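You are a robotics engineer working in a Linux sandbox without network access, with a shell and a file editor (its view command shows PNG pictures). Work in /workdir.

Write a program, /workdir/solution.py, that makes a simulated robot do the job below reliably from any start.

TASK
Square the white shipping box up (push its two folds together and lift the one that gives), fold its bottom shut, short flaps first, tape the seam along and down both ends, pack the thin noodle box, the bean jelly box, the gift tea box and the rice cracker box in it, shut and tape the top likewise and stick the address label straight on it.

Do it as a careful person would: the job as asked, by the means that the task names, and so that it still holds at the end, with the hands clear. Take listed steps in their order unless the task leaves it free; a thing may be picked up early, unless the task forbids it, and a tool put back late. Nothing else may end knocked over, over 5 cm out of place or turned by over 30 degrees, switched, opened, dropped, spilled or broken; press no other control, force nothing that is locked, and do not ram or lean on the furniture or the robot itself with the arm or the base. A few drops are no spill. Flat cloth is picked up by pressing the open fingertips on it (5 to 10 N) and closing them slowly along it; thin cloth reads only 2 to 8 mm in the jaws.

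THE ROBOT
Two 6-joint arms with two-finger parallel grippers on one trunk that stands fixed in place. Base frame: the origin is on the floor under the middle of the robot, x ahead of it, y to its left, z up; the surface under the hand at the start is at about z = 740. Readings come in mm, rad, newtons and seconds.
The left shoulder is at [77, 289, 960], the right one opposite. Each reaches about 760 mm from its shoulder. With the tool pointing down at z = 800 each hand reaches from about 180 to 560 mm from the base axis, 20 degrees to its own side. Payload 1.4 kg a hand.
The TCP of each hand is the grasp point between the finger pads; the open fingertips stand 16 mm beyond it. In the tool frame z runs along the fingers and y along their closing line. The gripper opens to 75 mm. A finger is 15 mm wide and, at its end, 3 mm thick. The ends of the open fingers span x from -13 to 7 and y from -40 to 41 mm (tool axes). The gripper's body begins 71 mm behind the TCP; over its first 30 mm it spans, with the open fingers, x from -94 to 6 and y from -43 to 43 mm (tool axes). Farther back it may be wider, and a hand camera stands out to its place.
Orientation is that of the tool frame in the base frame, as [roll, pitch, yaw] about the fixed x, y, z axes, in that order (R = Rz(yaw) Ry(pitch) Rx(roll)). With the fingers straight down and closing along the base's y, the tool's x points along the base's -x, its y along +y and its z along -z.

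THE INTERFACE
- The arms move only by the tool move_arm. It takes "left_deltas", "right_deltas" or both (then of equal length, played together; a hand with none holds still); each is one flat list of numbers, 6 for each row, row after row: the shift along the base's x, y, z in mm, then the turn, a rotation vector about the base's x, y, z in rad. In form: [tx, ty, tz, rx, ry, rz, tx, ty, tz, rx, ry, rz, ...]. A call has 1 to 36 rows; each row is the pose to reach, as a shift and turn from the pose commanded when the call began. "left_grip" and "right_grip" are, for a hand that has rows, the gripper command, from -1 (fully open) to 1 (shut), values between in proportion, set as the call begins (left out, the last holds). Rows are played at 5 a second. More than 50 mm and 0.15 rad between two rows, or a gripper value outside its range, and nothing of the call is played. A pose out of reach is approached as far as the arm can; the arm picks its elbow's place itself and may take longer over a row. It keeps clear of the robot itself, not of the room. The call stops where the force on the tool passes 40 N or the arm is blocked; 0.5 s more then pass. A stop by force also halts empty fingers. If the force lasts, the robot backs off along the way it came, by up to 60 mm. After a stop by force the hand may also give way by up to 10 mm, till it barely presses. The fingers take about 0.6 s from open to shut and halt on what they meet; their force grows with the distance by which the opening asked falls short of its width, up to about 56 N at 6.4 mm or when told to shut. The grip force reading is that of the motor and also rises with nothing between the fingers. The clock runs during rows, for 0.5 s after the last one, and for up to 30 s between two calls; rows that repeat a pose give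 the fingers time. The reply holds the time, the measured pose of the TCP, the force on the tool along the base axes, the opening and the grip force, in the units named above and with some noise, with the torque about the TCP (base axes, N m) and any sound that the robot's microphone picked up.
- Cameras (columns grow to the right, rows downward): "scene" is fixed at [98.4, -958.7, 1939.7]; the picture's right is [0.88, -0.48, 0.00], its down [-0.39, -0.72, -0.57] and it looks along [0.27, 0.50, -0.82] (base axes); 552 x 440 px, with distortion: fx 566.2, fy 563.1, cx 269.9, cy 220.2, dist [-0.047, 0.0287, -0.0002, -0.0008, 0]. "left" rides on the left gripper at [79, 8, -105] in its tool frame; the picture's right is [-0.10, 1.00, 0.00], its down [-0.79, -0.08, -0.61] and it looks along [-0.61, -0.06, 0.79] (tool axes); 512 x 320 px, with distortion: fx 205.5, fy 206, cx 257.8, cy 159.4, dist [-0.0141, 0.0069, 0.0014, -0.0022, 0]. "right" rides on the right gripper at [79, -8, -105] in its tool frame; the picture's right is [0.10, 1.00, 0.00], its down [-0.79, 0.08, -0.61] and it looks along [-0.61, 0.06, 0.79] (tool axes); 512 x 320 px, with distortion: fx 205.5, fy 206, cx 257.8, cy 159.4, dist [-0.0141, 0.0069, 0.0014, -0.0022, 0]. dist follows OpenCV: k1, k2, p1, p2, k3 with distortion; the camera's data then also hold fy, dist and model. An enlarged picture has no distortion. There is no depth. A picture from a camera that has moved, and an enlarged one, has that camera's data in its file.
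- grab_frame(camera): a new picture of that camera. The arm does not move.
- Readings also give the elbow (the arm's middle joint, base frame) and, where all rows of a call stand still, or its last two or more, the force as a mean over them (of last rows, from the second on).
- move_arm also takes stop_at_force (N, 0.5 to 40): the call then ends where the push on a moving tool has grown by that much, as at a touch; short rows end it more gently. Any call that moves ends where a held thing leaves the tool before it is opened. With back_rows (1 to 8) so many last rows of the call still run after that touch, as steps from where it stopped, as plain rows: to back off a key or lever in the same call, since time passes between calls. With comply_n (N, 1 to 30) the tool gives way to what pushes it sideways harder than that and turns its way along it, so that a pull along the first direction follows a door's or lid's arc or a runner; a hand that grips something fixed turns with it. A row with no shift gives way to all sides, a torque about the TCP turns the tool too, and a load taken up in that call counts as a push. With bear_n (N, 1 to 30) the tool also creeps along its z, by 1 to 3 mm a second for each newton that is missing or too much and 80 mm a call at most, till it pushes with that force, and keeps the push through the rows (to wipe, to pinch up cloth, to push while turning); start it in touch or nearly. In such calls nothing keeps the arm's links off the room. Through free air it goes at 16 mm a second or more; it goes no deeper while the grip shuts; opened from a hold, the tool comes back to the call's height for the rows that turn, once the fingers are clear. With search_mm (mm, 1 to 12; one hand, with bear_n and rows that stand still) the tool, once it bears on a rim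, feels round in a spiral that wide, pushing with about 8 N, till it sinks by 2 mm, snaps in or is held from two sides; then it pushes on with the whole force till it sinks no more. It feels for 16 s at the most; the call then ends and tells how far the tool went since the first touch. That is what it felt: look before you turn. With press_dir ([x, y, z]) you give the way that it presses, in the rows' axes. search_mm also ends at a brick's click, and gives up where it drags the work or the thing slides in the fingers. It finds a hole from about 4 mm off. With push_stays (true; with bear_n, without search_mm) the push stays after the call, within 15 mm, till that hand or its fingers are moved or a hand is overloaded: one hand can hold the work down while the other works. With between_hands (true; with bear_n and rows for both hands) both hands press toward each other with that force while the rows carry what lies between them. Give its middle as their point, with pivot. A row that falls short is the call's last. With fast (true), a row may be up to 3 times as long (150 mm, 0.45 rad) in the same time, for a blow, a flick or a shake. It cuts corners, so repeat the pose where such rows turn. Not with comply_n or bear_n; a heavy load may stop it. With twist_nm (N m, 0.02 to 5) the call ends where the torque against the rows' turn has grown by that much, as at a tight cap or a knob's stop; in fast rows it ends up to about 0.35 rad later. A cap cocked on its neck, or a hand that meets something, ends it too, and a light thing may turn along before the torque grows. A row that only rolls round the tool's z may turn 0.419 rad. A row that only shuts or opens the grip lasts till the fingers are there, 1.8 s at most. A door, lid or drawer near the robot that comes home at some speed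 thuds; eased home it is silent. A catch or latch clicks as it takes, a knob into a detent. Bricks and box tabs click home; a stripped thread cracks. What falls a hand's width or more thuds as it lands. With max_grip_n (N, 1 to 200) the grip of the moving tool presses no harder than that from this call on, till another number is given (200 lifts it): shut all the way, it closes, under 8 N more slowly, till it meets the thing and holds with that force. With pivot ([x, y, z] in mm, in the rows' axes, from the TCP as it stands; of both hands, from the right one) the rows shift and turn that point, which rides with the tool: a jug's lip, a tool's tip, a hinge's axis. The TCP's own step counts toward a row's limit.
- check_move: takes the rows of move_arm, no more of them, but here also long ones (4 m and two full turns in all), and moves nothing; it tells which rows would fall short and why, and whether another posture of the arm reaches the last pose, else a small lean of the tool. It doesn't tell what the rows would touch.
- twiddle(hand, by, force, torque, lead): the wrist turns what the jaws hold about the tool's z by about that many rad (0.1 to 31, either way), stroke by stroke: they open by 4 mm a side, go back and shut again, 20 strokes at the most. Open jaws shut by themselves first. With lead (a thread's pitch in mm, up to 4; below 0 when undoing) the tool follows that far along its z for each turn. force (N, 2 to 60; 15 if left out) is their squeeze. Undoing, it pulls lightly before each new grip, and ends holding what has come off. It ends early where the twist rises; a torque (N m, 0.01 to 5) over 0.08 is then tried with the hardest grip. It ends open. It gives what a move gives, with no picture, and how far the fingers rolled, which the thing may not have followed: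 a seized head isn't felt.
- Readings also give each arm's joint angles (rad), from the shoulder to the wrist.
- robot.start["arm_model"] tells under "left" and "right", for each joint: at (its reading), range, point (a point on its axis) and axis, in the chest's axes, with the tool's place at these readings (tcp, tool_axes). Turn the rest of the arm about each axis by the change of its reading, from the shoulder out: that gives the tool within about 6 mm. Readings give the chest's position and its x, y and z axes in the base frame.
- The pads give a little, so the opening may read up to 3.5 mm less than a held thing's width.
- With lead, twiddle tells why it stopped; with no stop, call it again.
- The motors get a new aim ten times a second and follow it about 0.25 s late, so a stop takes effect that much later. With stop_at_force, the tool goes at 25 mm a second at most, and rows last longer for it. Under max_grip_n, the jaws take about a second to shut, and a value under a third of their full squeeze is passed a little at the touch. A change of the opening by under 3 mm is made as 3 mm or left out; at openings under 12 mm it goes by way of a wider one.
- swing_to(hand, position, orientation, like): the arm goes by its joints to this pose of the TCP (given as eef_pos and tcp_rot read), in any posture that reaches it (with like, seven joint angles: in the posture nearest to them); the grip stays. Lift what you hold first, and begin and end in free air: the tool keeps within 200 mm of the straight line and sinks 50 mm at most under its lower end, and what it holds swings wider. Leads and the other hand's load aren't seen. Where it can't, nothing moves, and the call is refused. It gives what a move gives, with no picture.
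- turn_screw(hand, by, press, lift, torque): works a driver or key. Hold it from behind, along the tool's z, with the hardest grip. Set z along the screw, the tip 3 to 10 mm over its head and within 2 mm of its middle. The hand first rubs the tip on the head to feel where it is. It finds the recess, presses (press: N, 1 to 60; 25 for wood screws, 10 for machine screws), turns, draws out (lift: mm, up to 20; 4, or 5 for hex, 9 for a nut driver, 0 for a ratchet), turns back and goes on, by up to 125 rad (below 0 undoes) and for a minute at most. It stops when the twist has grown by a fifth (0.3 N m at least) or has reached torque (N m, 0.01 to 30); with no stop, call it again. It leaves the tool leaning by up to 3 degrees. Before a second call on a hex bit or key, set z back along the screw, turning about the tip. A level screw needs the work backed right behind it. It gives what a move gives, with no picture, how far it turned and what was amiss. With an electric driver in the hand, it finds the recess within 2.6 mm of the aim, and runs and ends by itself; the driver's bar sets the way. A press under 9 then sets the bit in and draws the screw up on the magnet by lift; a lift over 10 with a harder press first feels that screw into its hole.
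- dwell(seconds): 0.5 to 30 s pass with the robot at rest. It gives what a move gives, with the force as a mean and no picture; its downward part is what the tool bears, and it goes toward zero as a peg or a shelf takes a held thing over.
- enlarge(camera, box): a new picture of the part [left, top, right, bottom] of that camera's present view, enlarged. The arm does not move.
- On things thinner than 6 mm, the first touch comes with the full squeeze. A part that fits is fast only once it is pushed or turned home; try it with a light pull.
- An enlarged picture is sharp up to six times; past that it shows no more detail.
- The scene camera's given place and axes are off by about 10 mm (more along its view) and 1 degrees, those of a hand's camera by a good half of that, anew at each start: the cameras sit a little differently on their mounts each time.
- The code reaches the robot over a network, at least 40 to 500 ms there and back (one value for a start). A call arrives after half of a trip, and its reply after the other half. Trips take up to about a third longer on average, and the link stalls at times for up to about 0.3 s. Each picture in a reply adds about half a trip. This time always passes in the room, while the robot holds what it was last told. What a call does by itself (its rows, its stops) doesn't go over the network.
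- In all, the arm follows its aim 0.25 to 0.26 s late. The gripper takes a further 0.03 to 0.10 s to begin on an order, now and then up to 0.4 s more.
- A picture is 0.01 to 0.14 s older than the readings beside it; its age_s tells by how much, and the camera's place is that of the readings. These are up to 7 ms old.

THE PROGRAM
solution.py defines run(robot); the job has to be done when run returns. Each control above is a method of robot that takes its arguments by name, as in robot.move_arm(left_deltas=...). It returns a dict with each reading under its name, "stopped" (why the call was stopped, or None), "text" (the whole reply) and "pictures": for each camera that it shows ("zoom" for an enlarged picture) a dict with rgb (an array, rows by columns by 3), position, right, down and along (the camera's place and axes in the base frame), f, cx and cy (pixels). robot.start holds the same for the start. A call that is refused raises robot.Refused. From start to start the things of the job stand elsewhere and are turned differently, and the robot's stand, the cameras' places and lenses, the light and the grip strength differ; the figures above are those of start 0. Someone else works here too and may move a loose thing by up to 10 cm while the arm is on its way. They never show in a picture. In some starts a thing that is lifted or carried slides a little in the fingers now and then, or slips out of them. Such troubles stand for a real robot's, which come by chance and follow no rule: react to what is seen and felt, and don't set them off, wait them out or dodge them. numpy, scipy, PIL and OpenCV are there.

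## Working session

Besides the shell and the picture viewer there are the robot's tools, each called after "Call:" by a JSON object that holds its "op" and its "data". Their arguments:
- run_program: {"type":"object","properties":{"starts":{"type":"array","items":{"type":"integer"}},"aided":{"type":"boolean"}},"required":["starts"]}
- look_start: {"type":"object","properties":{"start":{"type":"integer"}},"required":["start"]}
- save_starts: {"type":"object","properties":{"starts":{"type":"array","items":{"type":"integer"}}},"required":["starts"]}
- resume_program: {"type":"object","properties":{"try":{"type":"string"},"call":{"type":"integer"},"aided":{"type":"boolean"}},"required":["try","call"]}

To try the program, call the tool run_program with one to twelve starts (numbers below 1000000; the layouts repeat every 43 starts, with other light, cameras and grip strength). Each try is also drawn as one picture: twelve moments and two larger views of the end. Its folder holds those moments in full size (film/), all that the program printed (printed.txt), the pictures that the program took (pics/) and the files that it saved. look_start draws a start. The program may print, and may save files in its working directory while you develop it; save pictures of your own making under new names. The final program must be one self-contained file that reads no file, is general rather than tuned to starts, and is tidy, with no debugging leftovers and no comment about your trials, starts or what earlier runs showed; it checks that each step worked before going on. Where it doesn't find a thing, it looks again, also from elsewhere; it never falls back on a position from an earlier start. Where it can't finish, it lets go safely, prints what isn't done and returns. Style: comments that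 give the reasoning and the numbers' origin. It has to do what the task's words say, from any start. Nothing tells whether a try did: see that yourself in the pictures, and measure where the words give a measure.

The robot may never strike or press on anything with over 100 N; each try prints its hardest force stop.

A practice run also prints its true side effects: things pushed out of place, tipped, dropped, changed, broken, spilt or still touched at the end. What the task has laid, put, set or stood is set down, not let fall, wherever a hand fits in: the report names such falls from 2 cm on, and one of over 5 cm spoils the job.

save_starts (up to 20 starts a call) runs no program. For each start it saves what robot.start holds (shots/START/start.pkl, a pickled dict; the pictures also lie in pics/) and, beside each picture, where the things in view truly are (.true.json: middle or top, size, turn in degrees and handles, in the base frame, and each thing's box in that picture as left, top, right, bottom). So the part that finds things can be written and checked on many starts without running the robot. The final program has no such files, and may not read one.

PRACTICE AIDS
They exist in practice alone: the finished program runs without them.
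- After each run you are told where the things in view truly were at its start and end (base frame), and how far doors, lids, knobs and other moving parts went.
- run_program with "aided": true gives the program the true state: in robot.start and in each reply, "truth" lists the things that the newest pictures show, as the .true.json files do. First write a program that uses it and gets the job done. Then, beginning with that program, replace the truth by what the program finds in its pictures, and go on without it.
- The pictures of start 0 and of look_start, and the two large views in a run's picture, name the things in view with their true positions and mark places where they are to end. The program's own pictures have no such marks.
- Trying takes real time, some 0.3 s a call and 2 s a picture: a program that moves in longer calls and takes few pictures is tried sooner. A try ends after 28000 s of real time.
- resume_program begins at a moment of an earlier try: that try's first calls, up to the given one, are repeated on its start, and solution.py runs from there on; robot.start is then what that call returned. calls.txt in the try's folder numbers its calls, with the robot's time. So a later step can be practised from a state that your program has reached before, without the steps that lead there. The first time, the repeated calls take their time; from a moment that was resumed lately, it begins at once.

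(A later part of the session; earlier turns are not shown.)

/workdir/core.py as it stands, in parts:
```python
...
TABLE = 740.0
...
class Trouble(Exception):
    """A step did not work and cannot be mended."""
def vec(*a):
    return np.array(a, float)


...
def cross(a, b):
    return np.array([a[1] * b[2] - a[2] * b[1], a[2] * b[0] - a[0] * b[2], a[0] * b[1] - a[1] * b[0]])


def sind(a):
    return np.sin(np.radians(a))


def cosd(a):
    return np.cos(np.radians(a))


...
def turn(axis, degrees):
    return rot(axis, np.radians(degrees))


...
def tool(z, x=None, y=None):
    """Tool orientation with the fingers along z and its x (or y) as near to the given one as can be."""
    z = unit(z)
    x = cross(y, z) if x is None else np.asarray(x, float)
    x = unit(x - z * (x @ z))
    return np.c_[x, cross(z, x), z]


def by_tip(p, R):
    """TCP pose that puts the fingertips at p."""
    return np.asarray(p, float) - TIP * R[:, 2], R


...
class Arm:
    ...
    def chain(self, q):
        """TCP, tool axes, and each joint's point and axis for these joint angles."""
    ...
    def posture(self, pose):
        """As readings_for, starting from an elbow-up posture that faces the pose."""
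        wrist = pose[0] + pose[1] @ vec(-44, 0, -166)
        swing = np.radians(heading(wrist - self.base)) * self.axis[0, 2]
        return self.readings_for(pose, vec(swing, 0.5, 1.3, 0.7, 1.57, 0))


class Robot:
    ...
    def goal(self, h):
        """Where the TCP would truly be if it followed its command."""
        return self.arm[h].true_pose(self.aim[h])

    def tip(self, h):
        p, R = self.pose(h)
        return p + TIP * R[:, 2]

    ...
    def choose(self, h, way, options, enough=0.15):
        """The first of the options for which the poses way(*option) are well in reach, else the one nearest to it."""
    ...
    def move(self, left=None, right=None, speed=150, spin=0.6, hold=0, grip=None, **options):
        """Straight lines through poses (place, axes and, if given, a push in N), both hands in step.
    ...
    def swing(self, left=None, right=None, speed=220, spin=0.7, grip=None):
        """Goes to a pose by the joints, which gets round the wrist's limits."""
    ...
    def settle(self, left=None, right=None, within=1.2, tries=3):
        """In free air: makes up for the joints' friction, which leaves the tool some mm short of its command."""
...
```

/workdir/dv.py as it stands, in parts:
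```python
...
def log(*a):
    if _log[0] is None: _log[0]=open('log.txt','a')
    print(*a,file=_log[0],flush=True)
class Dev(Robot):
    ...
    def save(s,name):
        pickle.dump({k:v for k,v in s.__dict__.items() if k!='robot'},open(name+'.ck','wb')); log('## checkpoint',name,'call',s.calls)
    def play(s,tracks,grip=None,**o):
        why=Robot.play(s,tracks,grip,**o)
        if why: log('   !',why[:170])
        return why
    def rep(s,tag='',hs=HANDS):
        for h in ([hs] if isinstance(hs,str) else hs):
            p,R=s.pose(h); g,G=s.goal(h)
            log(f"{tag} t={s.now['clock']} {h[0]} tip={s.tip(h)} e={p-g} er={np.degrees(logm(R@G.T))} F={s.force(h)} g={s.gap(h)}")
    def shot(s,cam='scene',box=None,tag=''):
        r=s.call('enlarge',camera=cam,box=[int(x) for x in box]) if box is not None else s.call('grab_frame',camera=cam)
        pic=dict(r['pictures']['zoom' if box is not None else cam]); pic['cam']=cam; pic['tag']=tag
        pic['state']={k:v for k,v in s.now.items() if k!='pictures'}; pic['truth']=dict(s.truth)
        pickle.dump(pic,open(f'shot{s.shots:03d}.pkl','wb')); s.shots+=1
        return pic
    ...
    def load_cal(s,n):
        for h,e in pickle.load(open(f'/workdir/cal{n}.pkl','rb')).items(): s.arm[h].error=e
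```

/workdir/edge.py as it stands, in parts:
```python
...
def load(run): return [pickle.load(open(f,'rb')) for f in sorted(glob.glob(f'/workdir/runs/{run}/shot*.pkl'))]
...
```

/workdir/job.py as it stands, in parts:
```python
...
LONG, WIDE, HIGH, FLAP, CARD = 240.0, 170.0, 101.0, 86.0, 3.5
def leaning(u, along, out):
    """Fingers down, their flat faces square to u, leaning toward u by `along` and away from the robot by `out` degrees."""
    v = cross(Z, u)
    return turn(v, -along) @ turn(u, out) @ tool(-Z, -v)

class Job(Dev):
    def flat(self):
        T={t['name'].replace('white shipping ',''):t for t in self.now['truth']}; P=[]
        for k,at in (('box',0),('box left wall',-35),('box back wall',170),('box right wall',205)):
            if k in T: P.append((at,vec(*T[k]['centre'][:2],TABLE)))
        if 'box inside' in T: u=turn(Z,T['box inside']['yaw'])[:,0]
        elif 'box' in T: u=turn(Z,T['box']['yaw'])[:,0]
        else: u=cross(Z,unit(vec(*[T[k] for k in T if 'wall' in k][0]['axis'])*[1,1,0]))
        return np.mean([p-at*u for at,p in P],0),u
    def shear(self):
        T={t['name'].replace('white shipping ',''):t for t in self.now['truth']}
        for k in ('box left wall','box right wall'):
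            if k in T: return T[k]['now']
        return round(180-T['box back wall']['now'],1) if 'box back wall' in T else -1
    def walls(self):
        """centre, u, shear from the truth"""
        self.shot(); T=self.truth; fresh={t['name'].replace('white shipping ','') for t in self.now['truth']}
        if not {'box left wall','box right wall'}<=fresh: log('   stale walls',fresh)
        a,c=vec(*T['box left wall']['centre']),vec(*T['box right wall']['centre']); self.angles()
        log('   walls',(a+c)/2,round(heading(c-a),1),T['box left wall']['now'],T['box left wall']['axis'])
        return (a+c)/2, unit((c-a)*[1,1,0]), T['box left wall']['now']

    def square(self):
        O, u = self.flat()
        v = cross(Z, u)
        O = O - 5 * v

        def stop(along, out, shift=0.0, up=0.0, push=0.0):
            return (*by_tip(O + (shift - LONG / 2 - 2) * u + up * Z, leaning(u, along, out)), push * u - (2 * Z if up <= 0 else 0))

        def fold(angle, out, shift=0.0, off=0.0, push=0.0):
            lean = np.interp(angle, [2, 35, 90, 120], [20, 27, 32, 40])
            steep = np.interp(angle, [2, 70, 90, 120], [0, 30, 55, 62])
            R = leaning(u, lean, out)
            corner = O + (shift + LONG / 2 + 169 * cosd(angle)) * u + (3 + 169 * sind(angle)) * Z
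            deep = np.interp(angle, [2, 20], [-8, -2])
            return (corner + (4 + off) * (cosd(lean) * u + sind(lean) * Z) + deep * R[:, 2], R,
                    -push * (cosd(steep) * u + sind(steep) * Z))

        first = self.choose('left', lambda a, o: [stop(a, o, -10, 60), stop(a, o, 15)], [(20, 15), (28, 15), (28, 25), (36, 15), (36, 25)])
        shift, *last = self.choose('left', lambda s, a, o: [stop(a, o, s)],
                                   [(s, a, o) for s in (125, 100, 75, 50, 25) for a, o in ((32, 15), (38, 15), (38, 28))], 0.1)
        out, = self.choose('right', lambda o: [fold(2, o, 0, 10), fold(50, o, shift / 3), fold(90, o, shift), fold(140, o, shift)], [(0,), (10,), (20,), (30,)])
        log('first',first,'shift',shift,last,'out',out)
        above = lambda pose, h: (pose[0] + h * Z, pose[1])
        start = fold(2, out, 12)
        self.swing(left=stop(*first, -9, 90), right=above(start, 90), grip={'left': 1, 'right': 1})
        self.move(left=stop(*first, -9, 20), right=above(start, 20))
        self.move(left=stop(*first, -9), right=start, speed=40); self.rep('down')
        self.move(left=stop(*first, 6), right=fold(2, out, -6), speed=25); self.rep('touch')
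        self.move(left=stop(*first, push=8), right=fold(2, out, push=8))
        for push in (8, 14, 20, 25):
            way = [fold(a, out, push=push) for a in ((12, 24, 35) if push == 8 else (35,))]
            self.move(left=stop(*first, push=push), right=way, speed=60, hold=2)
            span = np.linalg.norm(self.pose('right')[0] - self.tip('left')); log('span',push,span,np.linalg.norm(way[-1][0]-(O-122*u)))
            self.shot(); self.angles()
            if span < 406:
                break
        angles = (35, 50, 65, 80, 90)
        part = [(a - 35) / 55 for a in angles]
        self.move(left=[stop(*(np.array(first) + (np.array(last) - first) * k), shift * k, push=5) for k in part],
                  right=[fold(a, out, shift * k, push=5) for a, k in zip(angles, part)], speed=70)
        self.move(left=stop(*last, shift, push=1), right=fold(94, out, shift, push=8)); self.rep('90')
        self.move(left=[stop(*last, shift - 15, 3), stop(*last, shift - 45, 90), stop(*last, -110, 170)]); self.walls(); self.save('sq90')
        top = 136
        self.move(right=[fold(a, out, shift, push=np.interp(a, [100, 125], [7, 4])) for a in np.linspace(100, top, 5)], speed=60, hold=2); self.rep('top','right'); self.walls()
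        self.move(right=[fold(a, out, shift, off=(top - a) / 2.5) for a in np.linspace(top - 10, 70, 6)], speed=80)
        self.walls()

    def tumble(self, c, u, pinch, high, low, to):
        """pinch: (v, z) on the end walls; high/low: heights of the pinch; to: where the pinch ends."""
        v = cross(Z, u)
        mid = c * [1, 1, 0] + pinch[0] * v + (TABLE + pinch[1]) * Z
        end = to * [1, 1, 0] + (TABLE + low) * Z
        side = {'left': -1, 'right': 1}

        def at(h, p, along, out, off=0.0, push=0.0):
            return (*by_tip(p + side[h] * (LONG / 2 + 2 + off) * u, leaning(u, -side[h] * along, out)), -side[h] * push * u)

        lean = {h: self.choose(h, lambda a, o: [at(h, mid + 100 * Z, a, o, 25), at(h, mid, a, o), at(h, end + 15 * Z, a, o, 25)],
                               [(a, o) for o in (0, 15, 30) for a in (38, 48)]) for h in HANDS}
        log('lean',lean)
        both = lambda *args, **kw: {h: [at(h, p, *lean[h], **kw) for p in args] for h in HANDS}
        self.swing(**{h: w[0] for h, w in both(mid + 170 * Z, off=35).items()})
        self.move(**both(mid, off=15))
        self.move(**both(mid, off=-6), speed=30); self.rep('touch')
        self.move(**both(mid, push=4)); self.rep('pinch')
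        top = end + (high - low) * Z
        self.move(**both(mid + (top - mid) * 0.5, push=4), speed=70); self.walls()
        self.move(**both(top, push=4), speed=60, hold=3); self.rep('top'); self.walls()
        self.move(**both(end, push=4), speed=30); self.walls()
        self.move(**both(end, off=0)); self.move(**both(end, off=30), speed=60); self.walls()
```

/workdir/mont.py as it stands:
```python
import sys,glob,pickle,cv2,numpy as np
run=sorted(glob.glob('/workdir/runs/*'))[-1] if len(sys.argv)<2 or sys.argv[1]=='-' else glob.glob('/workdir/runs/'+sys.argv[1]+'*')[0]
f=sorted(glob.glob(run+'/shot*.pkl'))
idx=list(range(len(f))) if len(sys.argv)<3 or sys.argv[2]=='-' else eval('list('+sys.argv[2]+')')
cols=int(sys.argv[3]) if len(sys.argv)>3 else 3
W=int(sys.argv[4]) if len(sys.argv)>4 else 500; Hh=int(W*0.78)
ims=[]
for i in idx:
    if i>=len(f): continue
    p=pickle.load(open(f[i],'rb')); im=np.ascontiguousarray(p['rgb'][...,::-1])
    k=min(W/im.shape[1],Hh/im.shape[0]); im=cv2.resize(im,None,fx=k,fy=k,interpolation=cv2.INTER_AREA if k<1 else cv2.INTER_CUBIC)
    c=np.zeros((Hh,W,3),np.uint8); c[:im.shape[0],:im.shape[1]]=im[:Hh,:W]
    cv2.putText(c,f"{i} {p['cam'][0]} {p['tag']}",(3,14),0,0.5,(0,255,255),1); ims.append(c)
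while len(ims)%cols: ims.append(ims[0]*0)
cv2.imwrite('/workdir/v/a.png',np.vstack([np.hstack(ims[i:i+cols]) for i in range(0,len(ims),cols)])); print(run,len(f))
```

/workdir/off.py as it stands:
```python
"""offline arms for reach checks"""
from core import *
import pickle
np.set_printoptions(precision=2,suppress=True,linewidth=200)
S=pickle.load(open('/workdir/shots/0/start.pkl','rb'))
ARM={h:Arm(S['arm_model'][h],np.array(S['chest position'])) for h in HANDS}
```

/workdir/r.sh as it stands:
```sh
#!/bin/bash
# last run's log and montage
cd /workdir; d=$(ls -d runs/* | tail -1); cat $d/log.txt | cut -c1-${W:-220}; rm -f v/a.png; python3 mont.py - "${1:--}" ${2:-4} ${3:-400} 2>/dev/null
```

```bash
cd /workdir && cat $(ls -d runs/* | tail -1)/log.txt | cut -c1-260
```

```text
A tips [-123.5    0.6    0.7] [287.4  -0.4  -0. ]
A lift:2.0 l+:2.0 l-:2.0 r-:2.0 r+:2.0 18:2.0 dn:2.0 up:2.0 l+:2.0 l-:2.0 r-:2.0 25:2.0 tips [-111.5    0.2    2.4] [285.7   2.7  54.2]
   moved [7.8 1.7 0. ]
B tips [-123.9   -1.2    1.3] [287.8  -0.6  -0.3]
B lift:2.0 l+:2.0 l-:2.0 r-:2.0 r+:2.0 18:2.0 dn:2.0 up:2.0 l+:2.0 l-:2.0 r-:2.0 25:2.0 tips [-116.9   -2.2    2.1] [280.6   0.5  52. ]
   moved [-4.   1.3  0. ]
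C tips [-119.9    2.     1.3] [293.5   0.5   1.9]
C lift:2.0 l+:2.0 l-:2.0 r-:2.0 r+:2.0 18:2.0 dn:2.0 up:2.0 l+:2.0 l-:2.0 r-:2.0 25:22.1 tips [-108.5    1.     3.1] [283.7   3.6  58.9]
   moved [6.2 0.8 0. ]
D tips [-123.8   -2.3    1.4] [287.6  -0.7  -0.4]
D lift:19.0 tips [-123.9   -2.4    0.9] [278.7  -4.6  49.9]
   moved [-7.3  0.2  0. ]
E tips [-119.4    5.     0.5] [295.1   0.    1. ]
E lift:19.5 tips [-119.4    5.     1.4] [285.6  -3.3  52.5]
   moved [8.  0.2 0. ]
F tips [-120.5   -0.4    0.3] [289.2  -1.1  -0.4]
F lift:19.4 tips [-121.3    0.6    1.3] [280.   -5.3  51.2]
   moved [-3.5 -0.2  0. ]
G tips [-119.9   -0.7    1.1] [292.4  -0.1   0.4]
G lift:19.4 tips [-119.9   -0.7    1.1] [282.8  -2.9  50.8]
   moved [-2.2 -1.2  0. ]
H tips [-125.    -1.2    1.9] [287.5   0.3   0.2]
H lift:19.4 tips [-125.2   -1.6    0.9] [278.1  -4.9  51.1]
   moved [-5.6 -1.1  0. ]
```

```bash
cd /workdir && cat > solution.py <<'E'
import sys; sys.path.insert(0,'/workdir')
from job import *
def run(robot):
    b=Job(robot); b.load_cal(0)
    first=True
    for name,kl,az,kr,h in (('A',28,0,-25,9),('B',28,0,-25,7),('C',28,0,-25,10.5),('D',28,0,14,0),('E',28,0,5,0),('F',36,0,-25,9),('G',28,25,-25,9),('H',36,25,20,0),('I',28,0,20,0)):
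        O,u=b.flat(); Rb=np.c_[u,cross(Z,u),Z]
        RL=turn(Z,az)@leaning(u,kl,0); RR=leaning(u,kr,0)
        if first: b.swing(left=by_tip(O-132*u+80*Z,RL),right=by_tip(O+305*u+80*Z,RR),grip={'left':1,'right':1}); first=False
        b.move(left=by_tip(O-133*u+15*Z,RL),right=by_tip(O+305*u+20*Z,RR))
        b.move(left=(*by_tip(O-131*u-2*Z,RL),-3*Z),right=by_tip(O+303*u-5*Z,RR),speed=40)
        z0=b.tip('right')[2]-TABLE; zr=z0+h-1.3 if h else z0+1
        p=by_tip(O+301*u+zr*Z,RR); b.move(right=p); b.settle(right=p,within=0.5)
        zc=b.goal('right')[0][2]-p[0][2]+zr
        def both(F,lift,deep=0):
            d=cosd(lift)*u+sind(lift)*Z
            return dict(left=(*by_tip(O-(122-deep)*u-2*Z,RL),F*u-3*Z),right=(*by_tip(O-120*u+((416 if kr>0 else 413)-deep)*d+zc*Z,RR),-F*d))
        b.move(**both(0,0,7),speed=20); b.move(**both(5,0,0)); log(name,'z0',round(z0,1),'tips',(b.tip('left')-O)@Rb,(b.tip('right')-O)@Rb)
        out=[]
        for F in (7,9,11,14,17,21,25):
            w=[both(F,1.5),both(F,3.5)]
            b.move(left=[x['left'] for x in w],right=[x['right'] for x in w],speed=40,hold=1)
            b.shot('left'); a=b.shear(); out.append(f'{F}:{a}')
            if a>3 or np.linalg.norm(b.tip('left')-b.tip('right'))<390: break
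        log(name,*out,'tips',(b.tip('left')-O)@Rb,(b.tip('right')-O)@Rb)
        b.move(**both(2,2)); b.move(**both(0,0,3),speed=60)
        b.move(**both(0,0,-8)); b.move(left=by_tip(O-131*u+40*Z,RL),right=by_tip(O+308*u+40*Z,RR)); b.shot()
E
```

```text
(no output)
```

Call:
{"op": "run_program", "data": {"starts": [0], "aided": true}}

```text
start 0: the program ran to its end; ended at 223 s after 188 calls; force stops 0; side effects: none; picture: runs/026_start0/film.png
truly, at the start (base frame, mm): white shipping box middle [407.0, -203.0, 742.0], turned -99.0 degrees; thin noodle box middle [559.0, 148.0, 754.0], turned -15.0 degrees; white shipping box inside top [363.0, -196.0, 828.0], turned -99.0 degrees; bean jelly box middle [393.0, -26.0, 755.0], turned -8.0 degrees; gift tea box middle [407.0, 55.0, 760.0], turned -1.0 degrees; rice cracker box middle [396.0, 154.0, 760.0], turned -90.0 degrees; address label middle [597.0, -10.0, 815.0], turned -67.0 degrees; white shipping box left bottom flap middle [324.0, -154.0, 749.0], turned to 0.0 degrees (shut 90.0, open 0.0); white shipping box front bottom flap middle [315.0, -188.0, 742.0], turned to 0.0 degrees (shut 90.0, open 0.0); white shipping box left wall middle [413.0, -168.0, 749.0], turned to 2.0 degrees (shut 90.0, open 0.0); white shipping box back bottom flap middle [287.0, -355.0, 752.0], turned to 0.0 degrees (shut 90.0, open 0.0); white shipping box back wall middle [380.0, -371.0, 752.0], turned to 178.0 degrees (shut 90.0, open 0.0); white shipping box left top flap middle [502.0, -183.0, 749.0], turned to 0.0 degrees (shut 90.0, open 0.0); white shipping box front top flap middle [500.0, -218.0, 742.0], turned to 0.0 degrees (shut 90.0, open 0.0); white shipping box right bottom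 flap middle [285.0, -391.0, 745.0], turned to -0.0 degrees (shut 90.0, open 0.0); white shipping box right wall middle [374.0, -405.0, 745.0], turned to 2.0 degrees (shut 90.0, open 0.0)
truly, at the end (base frame, mm): white shipping box middle [423.0, -141.0, 742.0], turned -99.0 degrees; thin noodle box middle [559.0, 148.0, 754.0], turned -15.0 degrees; white shipping box inside top [379.0, -133.0, 828.0], turned -99.0 degrees; bean jelly box middle [391.0, 6.0, 755.0], turned -7.0 degrees; gift tea box middle [407.0, 55.0, 760.0], turned -2.0 degrees; rice cracker box middle [396.0, 154.0, 760.0], turned -90.0 degrees; address label middle [597.0, -10.0, 815.0], turned -67.0 degrees; white shipping box left wall middle [429.0, -106.0, 749.0], turned to 2.0 degrees (shut 90.0, open 0.0); white shipping box left bottom flap middle [341.0, -91.0, 749.0], turned to 0.1 degrees (shut 90.0, open 0.0); white shipping box left top flap middle [518.0, -121.0, 749.0], turned to 0.1 degrees (shut 90.0, open 0.0); white shipping box right bottom flap middle [301.0, -328.0, 745.0], turned to 0.0 degrees (shut 90.0, open 0.0); white shipping box front bottom flap middle [331.0, -125.0, 742.0], turned to 0.0 degrees (shut 90.0, open 0.0); white shipping box right top flap middle [478.0, -358.0, 745.0], turned to 0.0 degrees (shut 90.0, open 0.0); white shipping box back wall middle [395.0, -308.0, 752.0], turned to 178.0 degrees (shut 90.0, open 0.0); white shipping box front top flap middle [516.0, -156.0, 742.0], turned to 0.1 degrees (shut 90.0, open 0.0); white shipping box back bottom flap middle [303.0, -293.0, 751.0], turned to 0.3 degrees (shut 90.0, open 0.0)
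truly, parts that move: white shipping box left bottom flap turns from 90 (shut) to 0 (open) degrees: 0 at the start, 0 to 0.1 on the way, 0.1 at the end; white shipping box front bottom flap turns from 90 (shut) to 0 (open) degrees: 0 at the start, 0 to 0.1 on the way, 0 at the end; white shipping box left wall turns from 90 (shut) to 0 (open) degrees: 2 at the start, 2 to 9.3 on the way, 2 at the end; white shipping box back bottom flap turns from 90 (shut) to 0 (open) degrees: 0 at the start, 0 to 0.3 on the way, 0.3 at the end; white shipping box back wall turns from 90 (shut) to 0 (open) degrees: 178 at the start, 170.7 to 178 on the way, 178 at the end; white shipping box left top flap turns from 90 (shut) to 0 (open) degrees: 0 at the start, 0 to 0.1 on the way, 0.1 at the end; white shipping box front top flap turns from 90 (shut) to 0 (open) degrees: 0 at the start, 0 to 0.1 on the way, 0.1 at the end; white shipping box right bottom flap turns from 90 (shut) to 0 (open) degrees: -0 at the start, -0.1 to -0 on the way, 0 at the end
```

```bash
cd /workdir && cat $(ls -d runs/* | tail -1)/log.txt | cut -c1-260
```

```text
A z0 0.8 tips [-121.2    2.1    0.8] [287.7  -0.4  11.7]
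A 7:2.0 9:2.0 11:3.1 tips [-119.1    2.2    1.5] [284.1  -3.3  30.6]
B z0 1.0 tips [-120.     1.8    0.5] [288.5   0.5   9.8]
B 7:2.0 9:2.1 11:4.6 tips [-118.2    0.9    0.9] [285.5  -3.6  28.6]
C z0 1.1 tips [-120.6   -0.5   -0.2] [288.7  -0.4  11.8]
C 7:2.0 9:2.0 11:3.3 tips [-118.3    0.3    1.5] [285.7  -2.5  29.5]
D z0 0.0 tips [-120.7   -0.2    0.3] [294.5   0.2   1.8]
D 7:2.0 9:2.0 11:2.0 14:2.0 17:2.0 21:8.7 tips [-115.8   -0.8    1.7] [286.6  -2.3  20.1]
E z0 0.2 tips [-120.9    0.6    1.4] [291.1  -2.6   1. ]
E 7:2.0 9:2.0 11:2.0 14:2.0 17:2.0 21:9.3 tips [-116.4   -0.4    1.6] [283.8  -3.6  22.3]
F z0 0.7 tips [-118.2    0.8    5.1] [289.8   0.7  10.8]
F 7:2.1 9:2.1 11:2.1 14:2.3 17:9.1 tips [-113.5    0.1    6.6] [286.1  -2.4  30.7]
G z0 1.0 tips [-120.4    5.     1.9] [290.   -1.1  11. ]
G 7:2.0 9:3.1 tips [-118.5    4.8    2.7] [288.6  -1.4  30.8]
H z0 0.4 tips [-121.6    4.6    5.1] [295.8  -1.8   1.7]
H 7:2.0 9:2.0 11:2.0 14:2.1 17:2.1 21:2.0 tips [-37.1 -32.   43.5] [215.7 -15.1   8.9]
I z0 -0.1 tips [-105.9    4.8   24.9] [287.5  -0.1  -0. ]
I 7:2.0 tips [-97.9   8.   24.2] [271.9  -4.7  16.9]
```

```bash
cd /workdir
python3 - <<'E'
s=open('job.py').read()
i=s.index("    def square(self):"); j=s.index("    def tumble(")
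new='''    def square(self):
        O, u = self.flat()
        v = cross(Z, u)

        def stop(lean, swing, shift=0.0, up=0.0, push=0.0):
            R = poking(u, lean, swing)
            return (*by_tip(O + (shift - LONG / 2 - 3) * u + up * Z, R), push * u - (min(3 + push / 3, 7) * Z if up <= 0 else 0))

        def fold(angle, lean, swing, shift=0.0, off=0.0, push=0.0, up=0.0):
            steep = np.interp(angle, [2, 70, 90, 110], [1, 35, 60, 75])
            out = cosd(steep) * u + sind(steep) * Z
            corner = O + (shift + LONG / 2 + WIDE * cosd(angle) + 3) * u + (2.5 + WIDE * sind(angle) + up) * Z
            return (*by_tip(corner + off * out, poking(-u, lean, swing)), -push * out)

        first = self.choose('left', lambda a, o: [stop(a, o, -10, 60), stop(a, o, 15)], [(26, 0), (28, 25), (32, 25), (32, 45), (38, 25), (38, 45)])
        shift, *last = self.choose('left', lambda s, a, o: [stop(a, o, s)],
                                   [(s, a, o) for s in (110, 90, 70, 50, 25) for a, o in ((34, 0), (38, 20), (44, 20), (44, 40))], 0.1)
        lean = self.choose('right', lambda a, o: [fold(2, a, o, 0, 12), fold(50, a, o, shift / 3), fold(90, a, o, shift), fold(140, a, o, shift)],
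                           [(20, 0), (24, 30), (28, 50), (34, 60), (40, 65)])
        log('first',first,'shift',shift,last,'lean',lean)
        start = fold(2, *lean, off=11)
        self.swing(left=stop(*first, -9, 90), right=fold(2, *lean, off=11, up=90), grip={'left': 1, 'right': 1})
        self.move(left=stop(*first, -9, 20), right=fold(2, *lean, off=11, up=12))
        self.move(left=stop(*first, -9, -2), right=fold(2, *lean, off=11, up=-13), speed=40); self.rep('down')
        table = self.tip('right')[2] - TABLE - 1.2
        start = fold(2, *lean, off=9, up=table - 1)
        self.move(right=start); self.settle(right=start, within=0.6)
        up = self.goal('right')[0][2] - fold(2, *lean)[0][2]
        self.move(left=stop(*first, 7, -2), right=fold(2, *lean, off=-7, up=up), speed=20); self.rep('touch')
        self.move(left=stop(*first, 0, -2, 6), right=fold(2, *lean, push=6, up=up))
        for push in (13, 18, 24):
            self.move(left=stop(*first, 0, -2, push), right=[fold(a, *lean, push=push) for a in (4, 14, 25)], speed=50, hold=1)
            self.shot(); log('push',push,self.shear()); self.rep('')
            if self.shear() > 10:
                break
        angles = (35, 50, 65, 80, 90)
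        part = [(a - 35) / 55 for a in angles]
        self.move(left=[stop(*(np.array(first) + (np.array(last) - first) * k), shift * k, -2, 6 - 2 * k) for k in part],
                  right=[fold(a, *lean, shift * k, push=6 + k) for a, k in zip(angles, part)], speed=70); self.rep('90'); self.walls()
        self.move(left=stop(*last, shift, -2, 1), right=fold(95, *lean, shift, push=9))
        self.move(left=[stop(*last, shift - 15, 3), stop(*last, shift - 45, 90), stop(*last, -110, 170)]); self.walls(); self.save('sq90')
        top = 142
        self.move(right=[fold(a, *lean, shift, push=np.interp(a, [100, 125], [8, 5])) for a in np.linspace(100, top, 5)], speed=60, hold=2); self.rep('top','right'); self.walls()
        self.move(right=[fold(a, *lean, shift, off=(top - a) / 3.5, push=max(0, (a - 100) / 10)) for a in np.linspace(top - 10, 82, 6)], speed=80)
        self.move(right=fold(82, *lean, shift, off=60))
        return self.walls()

'''
s=s[:i]+new+s[j:]
s=s.replace("class Job(Dev):",'''def poking(toward, lean, swing):
    """Fingers leaning `lean` degrees, their tips' edge level, pointing `toward` but turned `swing` degrees away from the robot."""
    away = cross(Z, toward) * np.sign(cross(Z, toward)[0])
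    ahead = cosd(swing) * toward + sind(swing) * away
    return tool(sind(lean) * ahead - cosd(lean) * Z, sind(swing) * toward - cosd(swing) * away)

class Job(Dev):''')
open('job.py','w').write(s)
E
cat > solution.py <<'E'
import sys; sys.path.insert(0,'/workdir')
from job import *
def run(robot):
    b=Job(robot); b.load_cal(0)
    c,u,a=b.square(); b.save('squared')
    v=cross(Z,u)
    b.tumble(c,u,(-33,35),183,168,c-40*v); b.save('up')
E
```

```text
(no output)
```

Call:
{"op": "run_program", "data": {"starts": [0], "aided": true}}

```text
start 0: the program crashed; ended at 45 s after 23 calls; force stops 1, the hardest at 43 N; side effects: none; picture: runs/027_start0/film.png
truly, at the start (base frame, mm): white shipping box middle [407.0, -203.0, 742.0], turned -99.0 degrees; thin noodle box middle [559.0, 148.0, 754.0], turned -15.0 degrees; white shipping box inside top [363.0, -196.0, 828.0], turned -99.0 degrees; bean jelly box middle [393.0, -26.0, 755.0], turned -8.0 degrees; gift tea box middle [407.0, 55.0, 760.0], turned -1.0 degrees; rice cracker box middle [396.0, 154.0, 760.0], turned -90.0 degrees; address label middle [597.0, -10.0, 815.0], turned -67.0 degrees; white shipping box left bottom flap middle [324.0, -154.0, 749.0], turned to 0.0 degrees (shut 90.0, open 0.0); white shipping box front bottom flap middle [315.0, -188.0, 742.0], turned to 0.0 degrees (shut 90.0, open 0.0); white shipping box left wall middle [413.0, -168.0, 749.0], turned to 2.0 degrees (shut 90.0, open 0.0); white shipping box back bottom flap middle [287.0, -355.0, 752.0], turned to 0.0 degrees (shut 90.0, open 0.0); white shipping box back wall middle [380.0, -371.0, 752.0], turned to 178.0 degrees (shut 90.0, open 0.0); white shipping box left top flap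 middle [502.0, -183.0, 749.0], turned to 0.0 degrees (shut 90.0, open 0.0); white shipping box front top flap middle [500.0, -218.0, 742.0], turned to 0.0 degrees (shut 90.0, open 0.0); white shipping box right bottom flap middle [285.0, -391.0, 745.0], turned to -0.0 degrees (shut 90.0, open 0.0); white shipping box right wall middle [374.0, -405.0, 745.0], turned to 2.0 degrees (shut 90.0, open 0.0)
truly, at the end (base frame, mm): white shipping box middle [406.0, -313.0, 742.0], turned -95.0 degrees; thin noodle box middle [559.0, 148.0, 754.0], turned -15.0 degrees; white shipping box inside top [361.0, -309.0, 828.0], turned -95.0 degrees; bean jelly box middle [391.0, -23.0, 755.0], turned -7.0 degrees; gift tea box middle [407.0, 55.0, 760.0], turned -1.0 degrees; rice cracker box middle [396.0, 154.0, 760.0], turned -90.0 degrees; address label middle [597.0, -10.0, 815.0], turned -67.0 degrees; white shipping box back wall middle [392.0, -482.0, 752.0], turned to 178.0 degrees (shut 90.0, open 0.0); white shipping box back bottom flap middle [298.0, -475.0, 751.0], turned to 0.4 degrees (shut 90.0, open 0.0); white shipping box right wall middle [389.0, -518.0, 745.0], turned to 2.0 degrees (shut 90.0, open 0.0); white shipping box right bottom flap middle [300.0, -510.0, 745.0], turned to -0.1 degrees (shut 90.0, open 0.0); label feeder middle [621.0, 1.0, 777.0], turned -67.0 degrees; white shipping box back top flap middle [486.0, -490.0, 751.0], turned to 0.2 degrees (shut 90.0, open 0.0); white shipping box front bottom flap middle [312.0, -305.0, 742.0], turned to 0.0 degrees (shut 90.0, open 0.0); white shipping box left wall middle [409.0, -278.0, 749.0], turned to 2.0 degrees (shut 90.0, open 0.0); white shipping box left bottom flap middle [319.0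, -271.0, 748.0], turned to 0.3 degrees (shut 90.0, open 0.0)
truly, parts that move: white shipping box left bottom flap turns from 90 (shut) to 0 (open) degrees: 0 at the start, 0 to 0.4 on the way, 0.3 at the end; white shipping box front bottom flap turns from 90 (shut) to 0 (open) degrees: 0 at the start, -0.4 to 0 on the way, 0 at the end; white shipping box left wall turns from 90 (shut) to 0 (open) degrees: 2 at the start, 2 to 2 on the way, 2 at the end; white shipping box back bottom flap turns from 90 (shut) to 0 (open) degrees: 0 at the start, 0 to 0.7 on the way, 0.4 at the end; white shipping box back wall turns from 90 (shut) to 0 (open) degrees: 178 at the start, 178 to 178 on the way, 178 at the end; white shipping box left top flap turns from 90 (shut) to 0 (open) degrees: 0 at the start, 0 to 0.4 on the way, 0.3 at the end; white shipping box front top flap turns from 90 (shut) to 0 (open) degrees: 0 at the start, -0.1 to 0 on the way, 0 at the end; white shipping box right bottom flap turns from 90 (shut) to 0 (open) degrees: -0 at the start, -0.1 to -0 on the way, -0.1 at the end
Traceback (most recent call last):
  File "solution.py", line 5, in run
    c,u,a=b.square(); b.save('squared')
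          ~~~~~~~~^^
  File "/workdir/job.py", line 81, in square
    self.move(right=fold(82, *lean, shift, off=60))
    ~~~~~~~~~^^^^^^^^^^^^^^^^^^^^^^^^^^^^^^^^^^^^^^
  File "/workdir/core.py", line 295, in move
    q = self.reach(h, between(w[k], w[k + 1], s), tracks[h][-1][0])
  File "/workdir/core.py", line 255, in reach
    raise Trouble(f'the {h} hand cannot reach {np.round(pose[0])} ({room:.2f}, {np.round(q, 2).tolist()})')
core.Trouble: the right hand cannot reach [ 360. -500.  972.] (-0.08, [-0.66, 0.66, 1.01, 1.62, 1.31, -0.52])
```

```bash
cd /workdir && ./r.sh
```

```text
first (26, 0) shift 110 [38, 20] lean (20, 0)
down t=5.3 l tip=[429.3 -74.5 743.8] e=[ 1.8 -2.   5.7] er=[-0.6 -0.4  0.1] F=[-4.4  2.4  4.9] g=0.0
down t=5.3 r tip=[ 360.9 -505.   740.7] e=[ 1.7 -2.   5.1] er=[-0.5 -0.   0. ] F=[-3.9  3.1  4.6] g=0.0
touch t=10.5 l tip=[427.7 -80.7 739.4] e=[2.8 7.3 1.5] er=[ 0.6 -0.1  0.4] F=[-3.5  4.8  3.9] g=0.0
touch t=10.5 r tip=[ 360.7 -487.8  745.7] e=[-1.1 -2.8 -2.8] er=[0.1 0.3 0.2] F=[ 1.6 -1.9 -0.2] g=0.0
push 13 2.0
 t=15.2 l tip=[426.6 -84.  740.3] e=[ 0.5 -2.7  2.3] er=[-0.2 -0.7 -0.2] F=[-0.5 13.3  7.1] g=0.0
 t=15.2 r tip=[ 363.4 -476.6  808.7] e=[ 0.1 -0.3 -5.7] er=[ 0.1 -0.2  0.6] F=[  1.5 -13.7   0.6] g=0.0
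push 18 2.0
 t=19.8 l tip=[426.4 -85.3 740.8] e=[ 0.3 -4.   2.8] er=[-0.2 -0.7 -0.5] F=[ 5.6 14.3  6.8] g=0.0
 t=19.8 r tip=[ 362.8 -475.3  806.1] e=[-0.5  1.1 -8.2] er=[0.  0.2 0.8] F=[ -3.9 -14.2   1.2] g=0.0
push 24 2.0
 t=24.9 l tip=[426.4 -87.3 741.9] e=[ 0.2 -5.9  3.9] er=[-0.6 -1.1 -0.7] F=[ 7.9 18.5  5.7] g=0.0
 t=24.9 r tip=[ 362.4 -474.   804. ] e=[ -0.9   2.2 -10.4] er=[0.4 0.3 0.7] F=[ -4.7 -19.2   1.3] g=0.0
   ! stopped in row 21 (left hand): the force on the tool passed its limit at 43 N (the readings are from after the stop); the commanded pose is now the measured one
90 t=30.3 l tip=[423.3 -83.  740.4] e=[0. 0. 0.] er=[0. 0. 0.] F=[ 5.  -1.4  1.6] g=0.0
90 t=30.3 r tip=[ 371.7 -473.9  898.9] e=[0. 0. 0.] er=[0. 0. 0.] F=[-2.7  1.4 -0.4] g=0.0
   ang  backW=178 frontB=-0 frontT=0 leftB=0 leftT=0 leftW=2 rightB=-0 rightT=-0 rightW=2 ('box', [417.0, -218.0, 742.0], -98.0, 0)
   walls [ 405.5 -302.   747. ] -97.9 2.0 [-0.99, 0.14, 0.0]
   ang  backB=0 backT=0 backW=178 frontB=0 leftB=0 leftW=2 rightB=-0 rightW=2 ('box', [406.0, -313.0, 742.0], -95.0, 0)
   walls [ 399. -398.  747.] -94.8 2.0 [-1.0, 0.08, 0.0]
## checkpoint sq90 call 20
top t=40.5 r tip=[ 389.7 -288.7  841.7] e=[-1.2 11.2 -5.7] er=[ 2.4  1.  -0.1] F=[-0.4 -0.8  0.5] g=0.0
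   stale walls {'box front bottom flap', 'box back bottom flap', 'bean jelly box', 'rice cracker box', 'thin noodle box', 'box left wall', 'box inside', 'box left top flap', 'box back top flap', 'box back wall', 'gift te
   ang  backB=0 backT=0 backW=178 frontB=0 frontT=0 leftB=0 leftT=0 leftW=2 ('box', [406.0, -313.0, 742.0], -95.0, 0)
   walls [ 399. -398.  747.] -94.8 2.0 [-1.0, 0.08, 0.0]
/workdir/runs/027_start0 6
```

```bash
cd /workdir && python3 - <<'E'
s=open('job.py').read()
i=s.index("        start = fold(2, *lean, off=11)\n"); j=s.index("        angles = (35, 50, 65, 80, 90)")
new='''        self.swing(left=stop(*first, -10, 90), right=fold(2, *lean, off=9, up=90), grip={'left': 1, 'right': 1})
        for push, higher in ((14, 0), (18, 1.5), (22, -1.5), (24, 0.7)):
            self.move(left=stop(*first, -10, 20), right=fold(2, *lean, off=9, up=12))
            self.move(left=stop(*first, -10, -3), right=fold(2, *lean, off=9, up=-13), speed=40); self.rep('down')
            hinge = self.tip('right')[2] + 10.2 + higher - 6 * sind(lean[0])
            up = hinge - TABLE - 8.4
            for _ in range(8):
                self.move(right=fold(2, *lean, off=5, up=up), speed=40)
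                miss = hinge - self.tip('right')[2]
                if abs(miss) < 0.6:
                    break
                up += 0.8 * miss
            log('hinge',hinge,_,miss,up)
            self.move(left=stop(*first, 14, -3), speed=20); self.rep('touch')
            O = O + 5 * u
            self.move(left=stop(*first, 0, -2, 6), right=fold(2, *lean, push=6, up=up))
            self.move(left=stop(*first, 0, -2, push), right=fold(3, *lean, push=push), hold=1)
            span = np.linalg.norm(self.tip('right') - self.tip('left'))
            self.move(right=[fold(a, *lean, push=push) for a in (12, 22)], speed=50, hold=1)
            self.move(right=fold(38, *lean, push=push), speed=60, hold=1)
            gave = span - np.linalg.norm(self.tip('right') - self.tip('left'))
            self.shot(); log('push',push,self.shear(),span,gave); self.rep('')
            if gave > 12:
                break
            self.move(left=stop(*first, 0, -2, 4), right=[fold(a, *lean, push=4) for a in (20, 4)], speed=60)
            self.move(left=stop(*first, -8, 2), right=fold(2, *lean, off=9), speed=40)
            self.shot(); O, u = self.flat()
        else:
            raise Trouble('the carton does not open')
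'''
s=s[:i]+new+s[j:]
s=s.replace("angles = (35, 50, 65, 80, 90)","angles = (40, 52, 65, 80, 90)").replace("(a - 35) / 55","(a - 40) / 50").replace("fold(82, *lean, shift, off=60)","fold(82, *lean, shift, off=35)")
open('job.py','w').write(s)
s=open('core.py').read()
open('core.py','w').write(s)
s=open('dv.py').read()
s=s.replace("        if why: log('   !',why[:170])\n","        if why: log('   !',why[:170])\n        if why and not o: raise Trouble(why)\n")
open('dv.py','w').write(s)
E
```

```text
(no output)
```

Call:
{"op": "run_program", "data": {"starts": [0], "aided": true}}

```text
start 0: the program crashed; ended at 25 s after 17 calls; force stops 1, the hardest at 48 N; side effects: gift carton right is still touched; gift carton back is still touched; gift carton left is still touched; picture: runs/028_start0/film.png
truly, at the start (base frame, mm): white shipping box middle [407.0, -203.0, 742.0], turned -99.0 degrees; thin noodle box middle [559.0, 148.0, 754.0], turned -15.0 degrees; white shipping box inside top [363.0, -196.0, 828.0], turned -99.0 degrees; bean jelly box middle [393.0, -26.0, 755.0], turned -8.0 degrees; gift tea box middle [407.0, 55.0, 760.0], turned -1.0 degrees; rice cracker box middle [396.0, 154.0, 760.0], turned -90.0 degrees; address label middle [597.0, -10.0, 815.0], turned -67.0 degrees; white shipping box left bottom flap middle [324.0, -154.0, 749.0], turned to 0.0 degrees (shut 90.0, open 0.0); white shipping box front bottom flap middle [315.0, -188.0, 742.0], turned to 0.0 degrees (shut 90.0, open 0.0); white shipping box left wall middle [413.0, -168.0, 749.0], turned to 2.0 degrees (shut 90.0, open 0.0); white shipping box back bottom flap middle [287.0, -355.0, 752.0], turned to 0.0 degrees (shut 90.0, open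 0.0); white shipping box back wall middle [380.0, -371.0, 752.0], turned to 178.0 degrees (shut 90.0, open 0.0); white shipping box left top flap middle [502.0, -183.0, 749.0], turned to 0.0 degrees (shut 90.0, open 0.0); white shipping box front top flap middle [500.0, -218.0, 742.0], turned to 0.0 degrees (shut 90.0, open 0.0); white shipping box right bottom flap middle [285.0, -391.0, 745.0], turned to -0.0 degrees (shut 90.0, open 0.0); white shipping box right wall middle [374.0, -405.0, 745.0], turned to 2.0 degrees (shut 90.0, open 0.0)
truly, at the end (base frame, mm): white shipping box middle [413.0, -255.0, 745.0], turned -102.0 degrees; thin noodle box middle [559.0, 148.0, 754.0], turned -15.0 degrees; white shipping box inside top [370.0, -244.0, 832.0], turned -102.0 degrees; bean jelly box middle [393.0, -26.0, 755.0], turned -8.0 degrees; gift tea box middle [407.0, 55.0, 760.0], turned -1.0 degrees; rice cracker box middle [396.0, 154.0, 760.0], turned -90.0 degrees; address label middle [597.0, -10.0, 815.0], turned -67.0 degrees; white shipping box left wall middle [430.0, -176.0, 819.0], turned to 59.8 degrees (shut 90.0, open 0.0); white shipping box right wall middle [380.0, -414.0, 824.0], turned to 59.8 degrees (shut 90.0, open 0.0); white shipping box left bottom flap middle [342.0, -158.0, 819.0], turned to 0.0 degrees (shut 90.0, open 0.0); white shipping box left top flap middle [518.0, -195.0, 819.0], turned to 0.0 degrees (shut 90.0, open 0.0); white shipping box back wall middle [396.0, -335.0, 898.0], turned to 120.2 degrees (shut 90.0, open 0.0); white shipping box right bottom flap middle [292.0, -396.0, 823.0], turned to -0.0 degrees (shut 90.0, open 0.0); white shipping box back bottom flap middle [305.0, -316.0, 898.0], turned to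 0.0 degrees (shut 90.0, open 0.0); white shipping box back top flap middle [488.0, -354.0, 898.0], turned to 0.0 degrees (shut 90.0, open 0.0); white shipping box front bottom flap middle [321.0, -236.0, 745.0], turned to 0.3 degrees (shut 90.0, open 0.0)
truly, parts that move: white shipping box left bottom flap turns from 90 (shut) to 0 (open) degrees: 0 at the start, 0 to 0 on the way, 0 at the end; white shipping box front bottom flap turns from 90 (shut) to 0 (open) degrees: 0 at the start, 0 to 0.3 on the way, 0.3 at the end; white shipping box left wall turns from 90 (shut) to 0 (open) degrees: 2 at the start, 2 to 59.8 on the way, 59.8 at the end; white shipping box back bottom flap turns from 90 (shut) to 0 (open) degrees: 0 at the start, 0 to 0 on the way, 0 at the end; white shipping box back wall turns from 90 (shut) to 0 (open) degrees: 178 at the start, 120.2 to 178 on the way, 120.2 at the end; white shipping box left top flap turns from 90 (shut) to 0 (open) degrees: 0 at the start, 0 to 0 on the way, 0 at the end; white shipping box front top flap turns from 90 (shut) to 0 (open) degrees: 0 at the start, 0 to 0.1 on the way, 0.1 at the end; white shipping box right bottom flap turns from 90 (shut) to 0 (open) degrees: -0 at the start, -0 to -0 on the way, -0 at the end
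Traceback (most recent call last):
  File "solution.py", line 5, in run
    c,u,a=b.square(); b.save('squared')
          ~~~~~~~~^^
  File "/workdir/job.py", line 88, in square
    self.move(left=[stop(*(np.array(first) + (np.array(last) - first) * k), shift * k, -2, 6 - 2 * k) for k in part],
    ~~~~~~~~~^^^^^^^^^^^^^^^^^^^^^^^^^^^^^^^^^^^^^^^^^^^^^^^^^^^^^^^^^^^^^^^^^^^^^^^^^^^^^^^^^^^^^^^^^^^^^^^^^^^^^^^^
  File "/workdir/core.py", line 297, in move
    return self.play({h: t[1:] + t[-1:] * hold for h, t in tracks.items()}, grip, **options)
           ~~~~~~~~~^^^^^^^^^^^^^^^^^^^^^^^^^^^^^^^^^^^^^^^^^^^^^^^^^^^^^^^^^^^^^^^^^^^^^^^^
  File "/workdir/dv.py", line 27, in play
    if why and not o: raise Trouble(why)
                      ^^^^^^^^^^^^^^^^^^
core.Trouble: stopped in row 14 (left hand): the force on the tool passed its limit at 48 N (the readings are from after the stop); the commanded pose is now the measured one
```

```bash
cd /workdir && ./r.sh
```

```text
first (26, 0) shift 110 [38, 20] lean (20, 0)
down t=5.5 l tip=[429.2 -73.5 743.4] e=[ 1.5 -1.9  6.4] er=[-0.5 -0.6  0.1] F=[-5.   2.7  5.2] g=0.0
down t=5.5 r tip=[ 361.1 -502.3  740.3] e=[ 1.7 -1.3  4.7] er=[-0.5 -0.1  0.1] F=[-3.9  3.1  4.4] g=0.0
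hinge 748.4102163539059 6 -0.4408589135150578 0.08921217331442183
touch t=14.0 l tip=[427.7 -80.6 740.2] e=[ 4.  14.   3.4] er=[1.6 0.4 0.8] F=[-3.6  6.1  5.5] g=0.0
touch t=14.0 r tip=[ 359.3 -499.   749.1] e=[-0.8 -2.   0.5] er=[-0.4  0.   0.1] F=[-1.   0.   0.5] g=0.0
push 14 36.5 403.5821470018143 19.180234951175976
 t=21.5 l tip=[427.  -85.8 740.6] e=[1.7 0.3 2.6] er=[ 0.4 -0.8 -0.1] F=[ 0.6 14.7  6.2] g=0.0
 t=21.5 r tip=[ 364.5 -450.7  843.9] e=[-0.9 10.2 -3.5] er=[2.1 0.9 0.3] F=[-2.3 -9.5  3.6] g=0.0
   ! stopped in row 14 (left hand): the force on the tool passed its limit at 48 N (the readings are from after the stop); the commanded pose is now the measured one
/workdir/runs/028_start0 1
```

```bash
cd /workdir && cat > t1.py <<'E'
from off import *
from job import poking
a=ARM['left']; a.error=pickle.load(open('cal0.pkl','rb'))['left']; print(a.range.T)
O=vec(407,-208,740); u=turn(Z,-99)[:,0]
for k in np.linspace(0,1,6):
    R=poking(u,26+12*k,20*k); q,room=a.posture(by_tip(O+(110*k-123)*u,R)); p,R,pts,ax=a.chain(q)
    J=np.vstack([np.cross(ax,p-pts).T,200*ax.T]); print(k,q,round(room,2),np.linalg.svd(J)[1][-1].round(1),np.linalg.norm(np.linalg.inv(J.T)[:3]*1000,axis=0))
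E
python3 t1.py; python3 - <<'E'
import sys; sys.path.insert(0,'/workdir')
from off import *
print(ARM['left'].point, ARM['left'].axis, ARM['left'].at)
E
```

```text
[[-2.6 -1.5  0.  -1.5  0.  -2.1]
 [ 3.   2.1  3.1  1.5  3.1  2.1]]
0.0 [0.7 1.2 0.9 0.8 1.2 0.5] 0.75 38.3 [ 1.9  6.3 12.2  6.7  0.5  2. ]
0.2 [0.7 1.2 0.9 0.7 1.2 0.6] 0.85 40.9 [ 1.9  5.9 11.3  6.3  0.6  2. ]
0.4 [0.7 1.2 1.  0.6 1.2 0.7] 0.87 43.7 [ 1.9  5.6 10.6  5.9  0.7  1.9]
0.6000000000000001 [0.7 1.2 1.  0.5 1.2 0.8] 0.88 46.6 [ 1.9  5.3 10.   5.6  0.8  1.8]
0.8 [0.8 1.2 1.1 0.4 1.2 1. ] 0.89 49.6 [1.9 5.1 9.5 5.4 1.  1.8]
1.0 [0.8 1.2 1.1 0.2 1.2 1.1] 0.89 52.4 [1.9 4.9 9.1 5.2 1.1 1.6]
[[  60.1  299.8  918.9]
 [  76.9  289.   959.8]
 [ 147.   244.3 1210.4]
 [ 359.5  108.7 1220.3]
 [ 393.    87.4 1146.4]
 [ 359.6  108.5 1111. ]] [[ 0.    0.   -1.  ]
 [ 0.54  0.84  0.  ]
 [ 0.54  0.84  0.  ]
 [ 0.54  0.84  0.  ]
 [ 0.84 -0.54  0.  ]
 [ 0.    0.01  1.  ]] [0.57 0.32 1.45 1.37 1.57 0.57]
```

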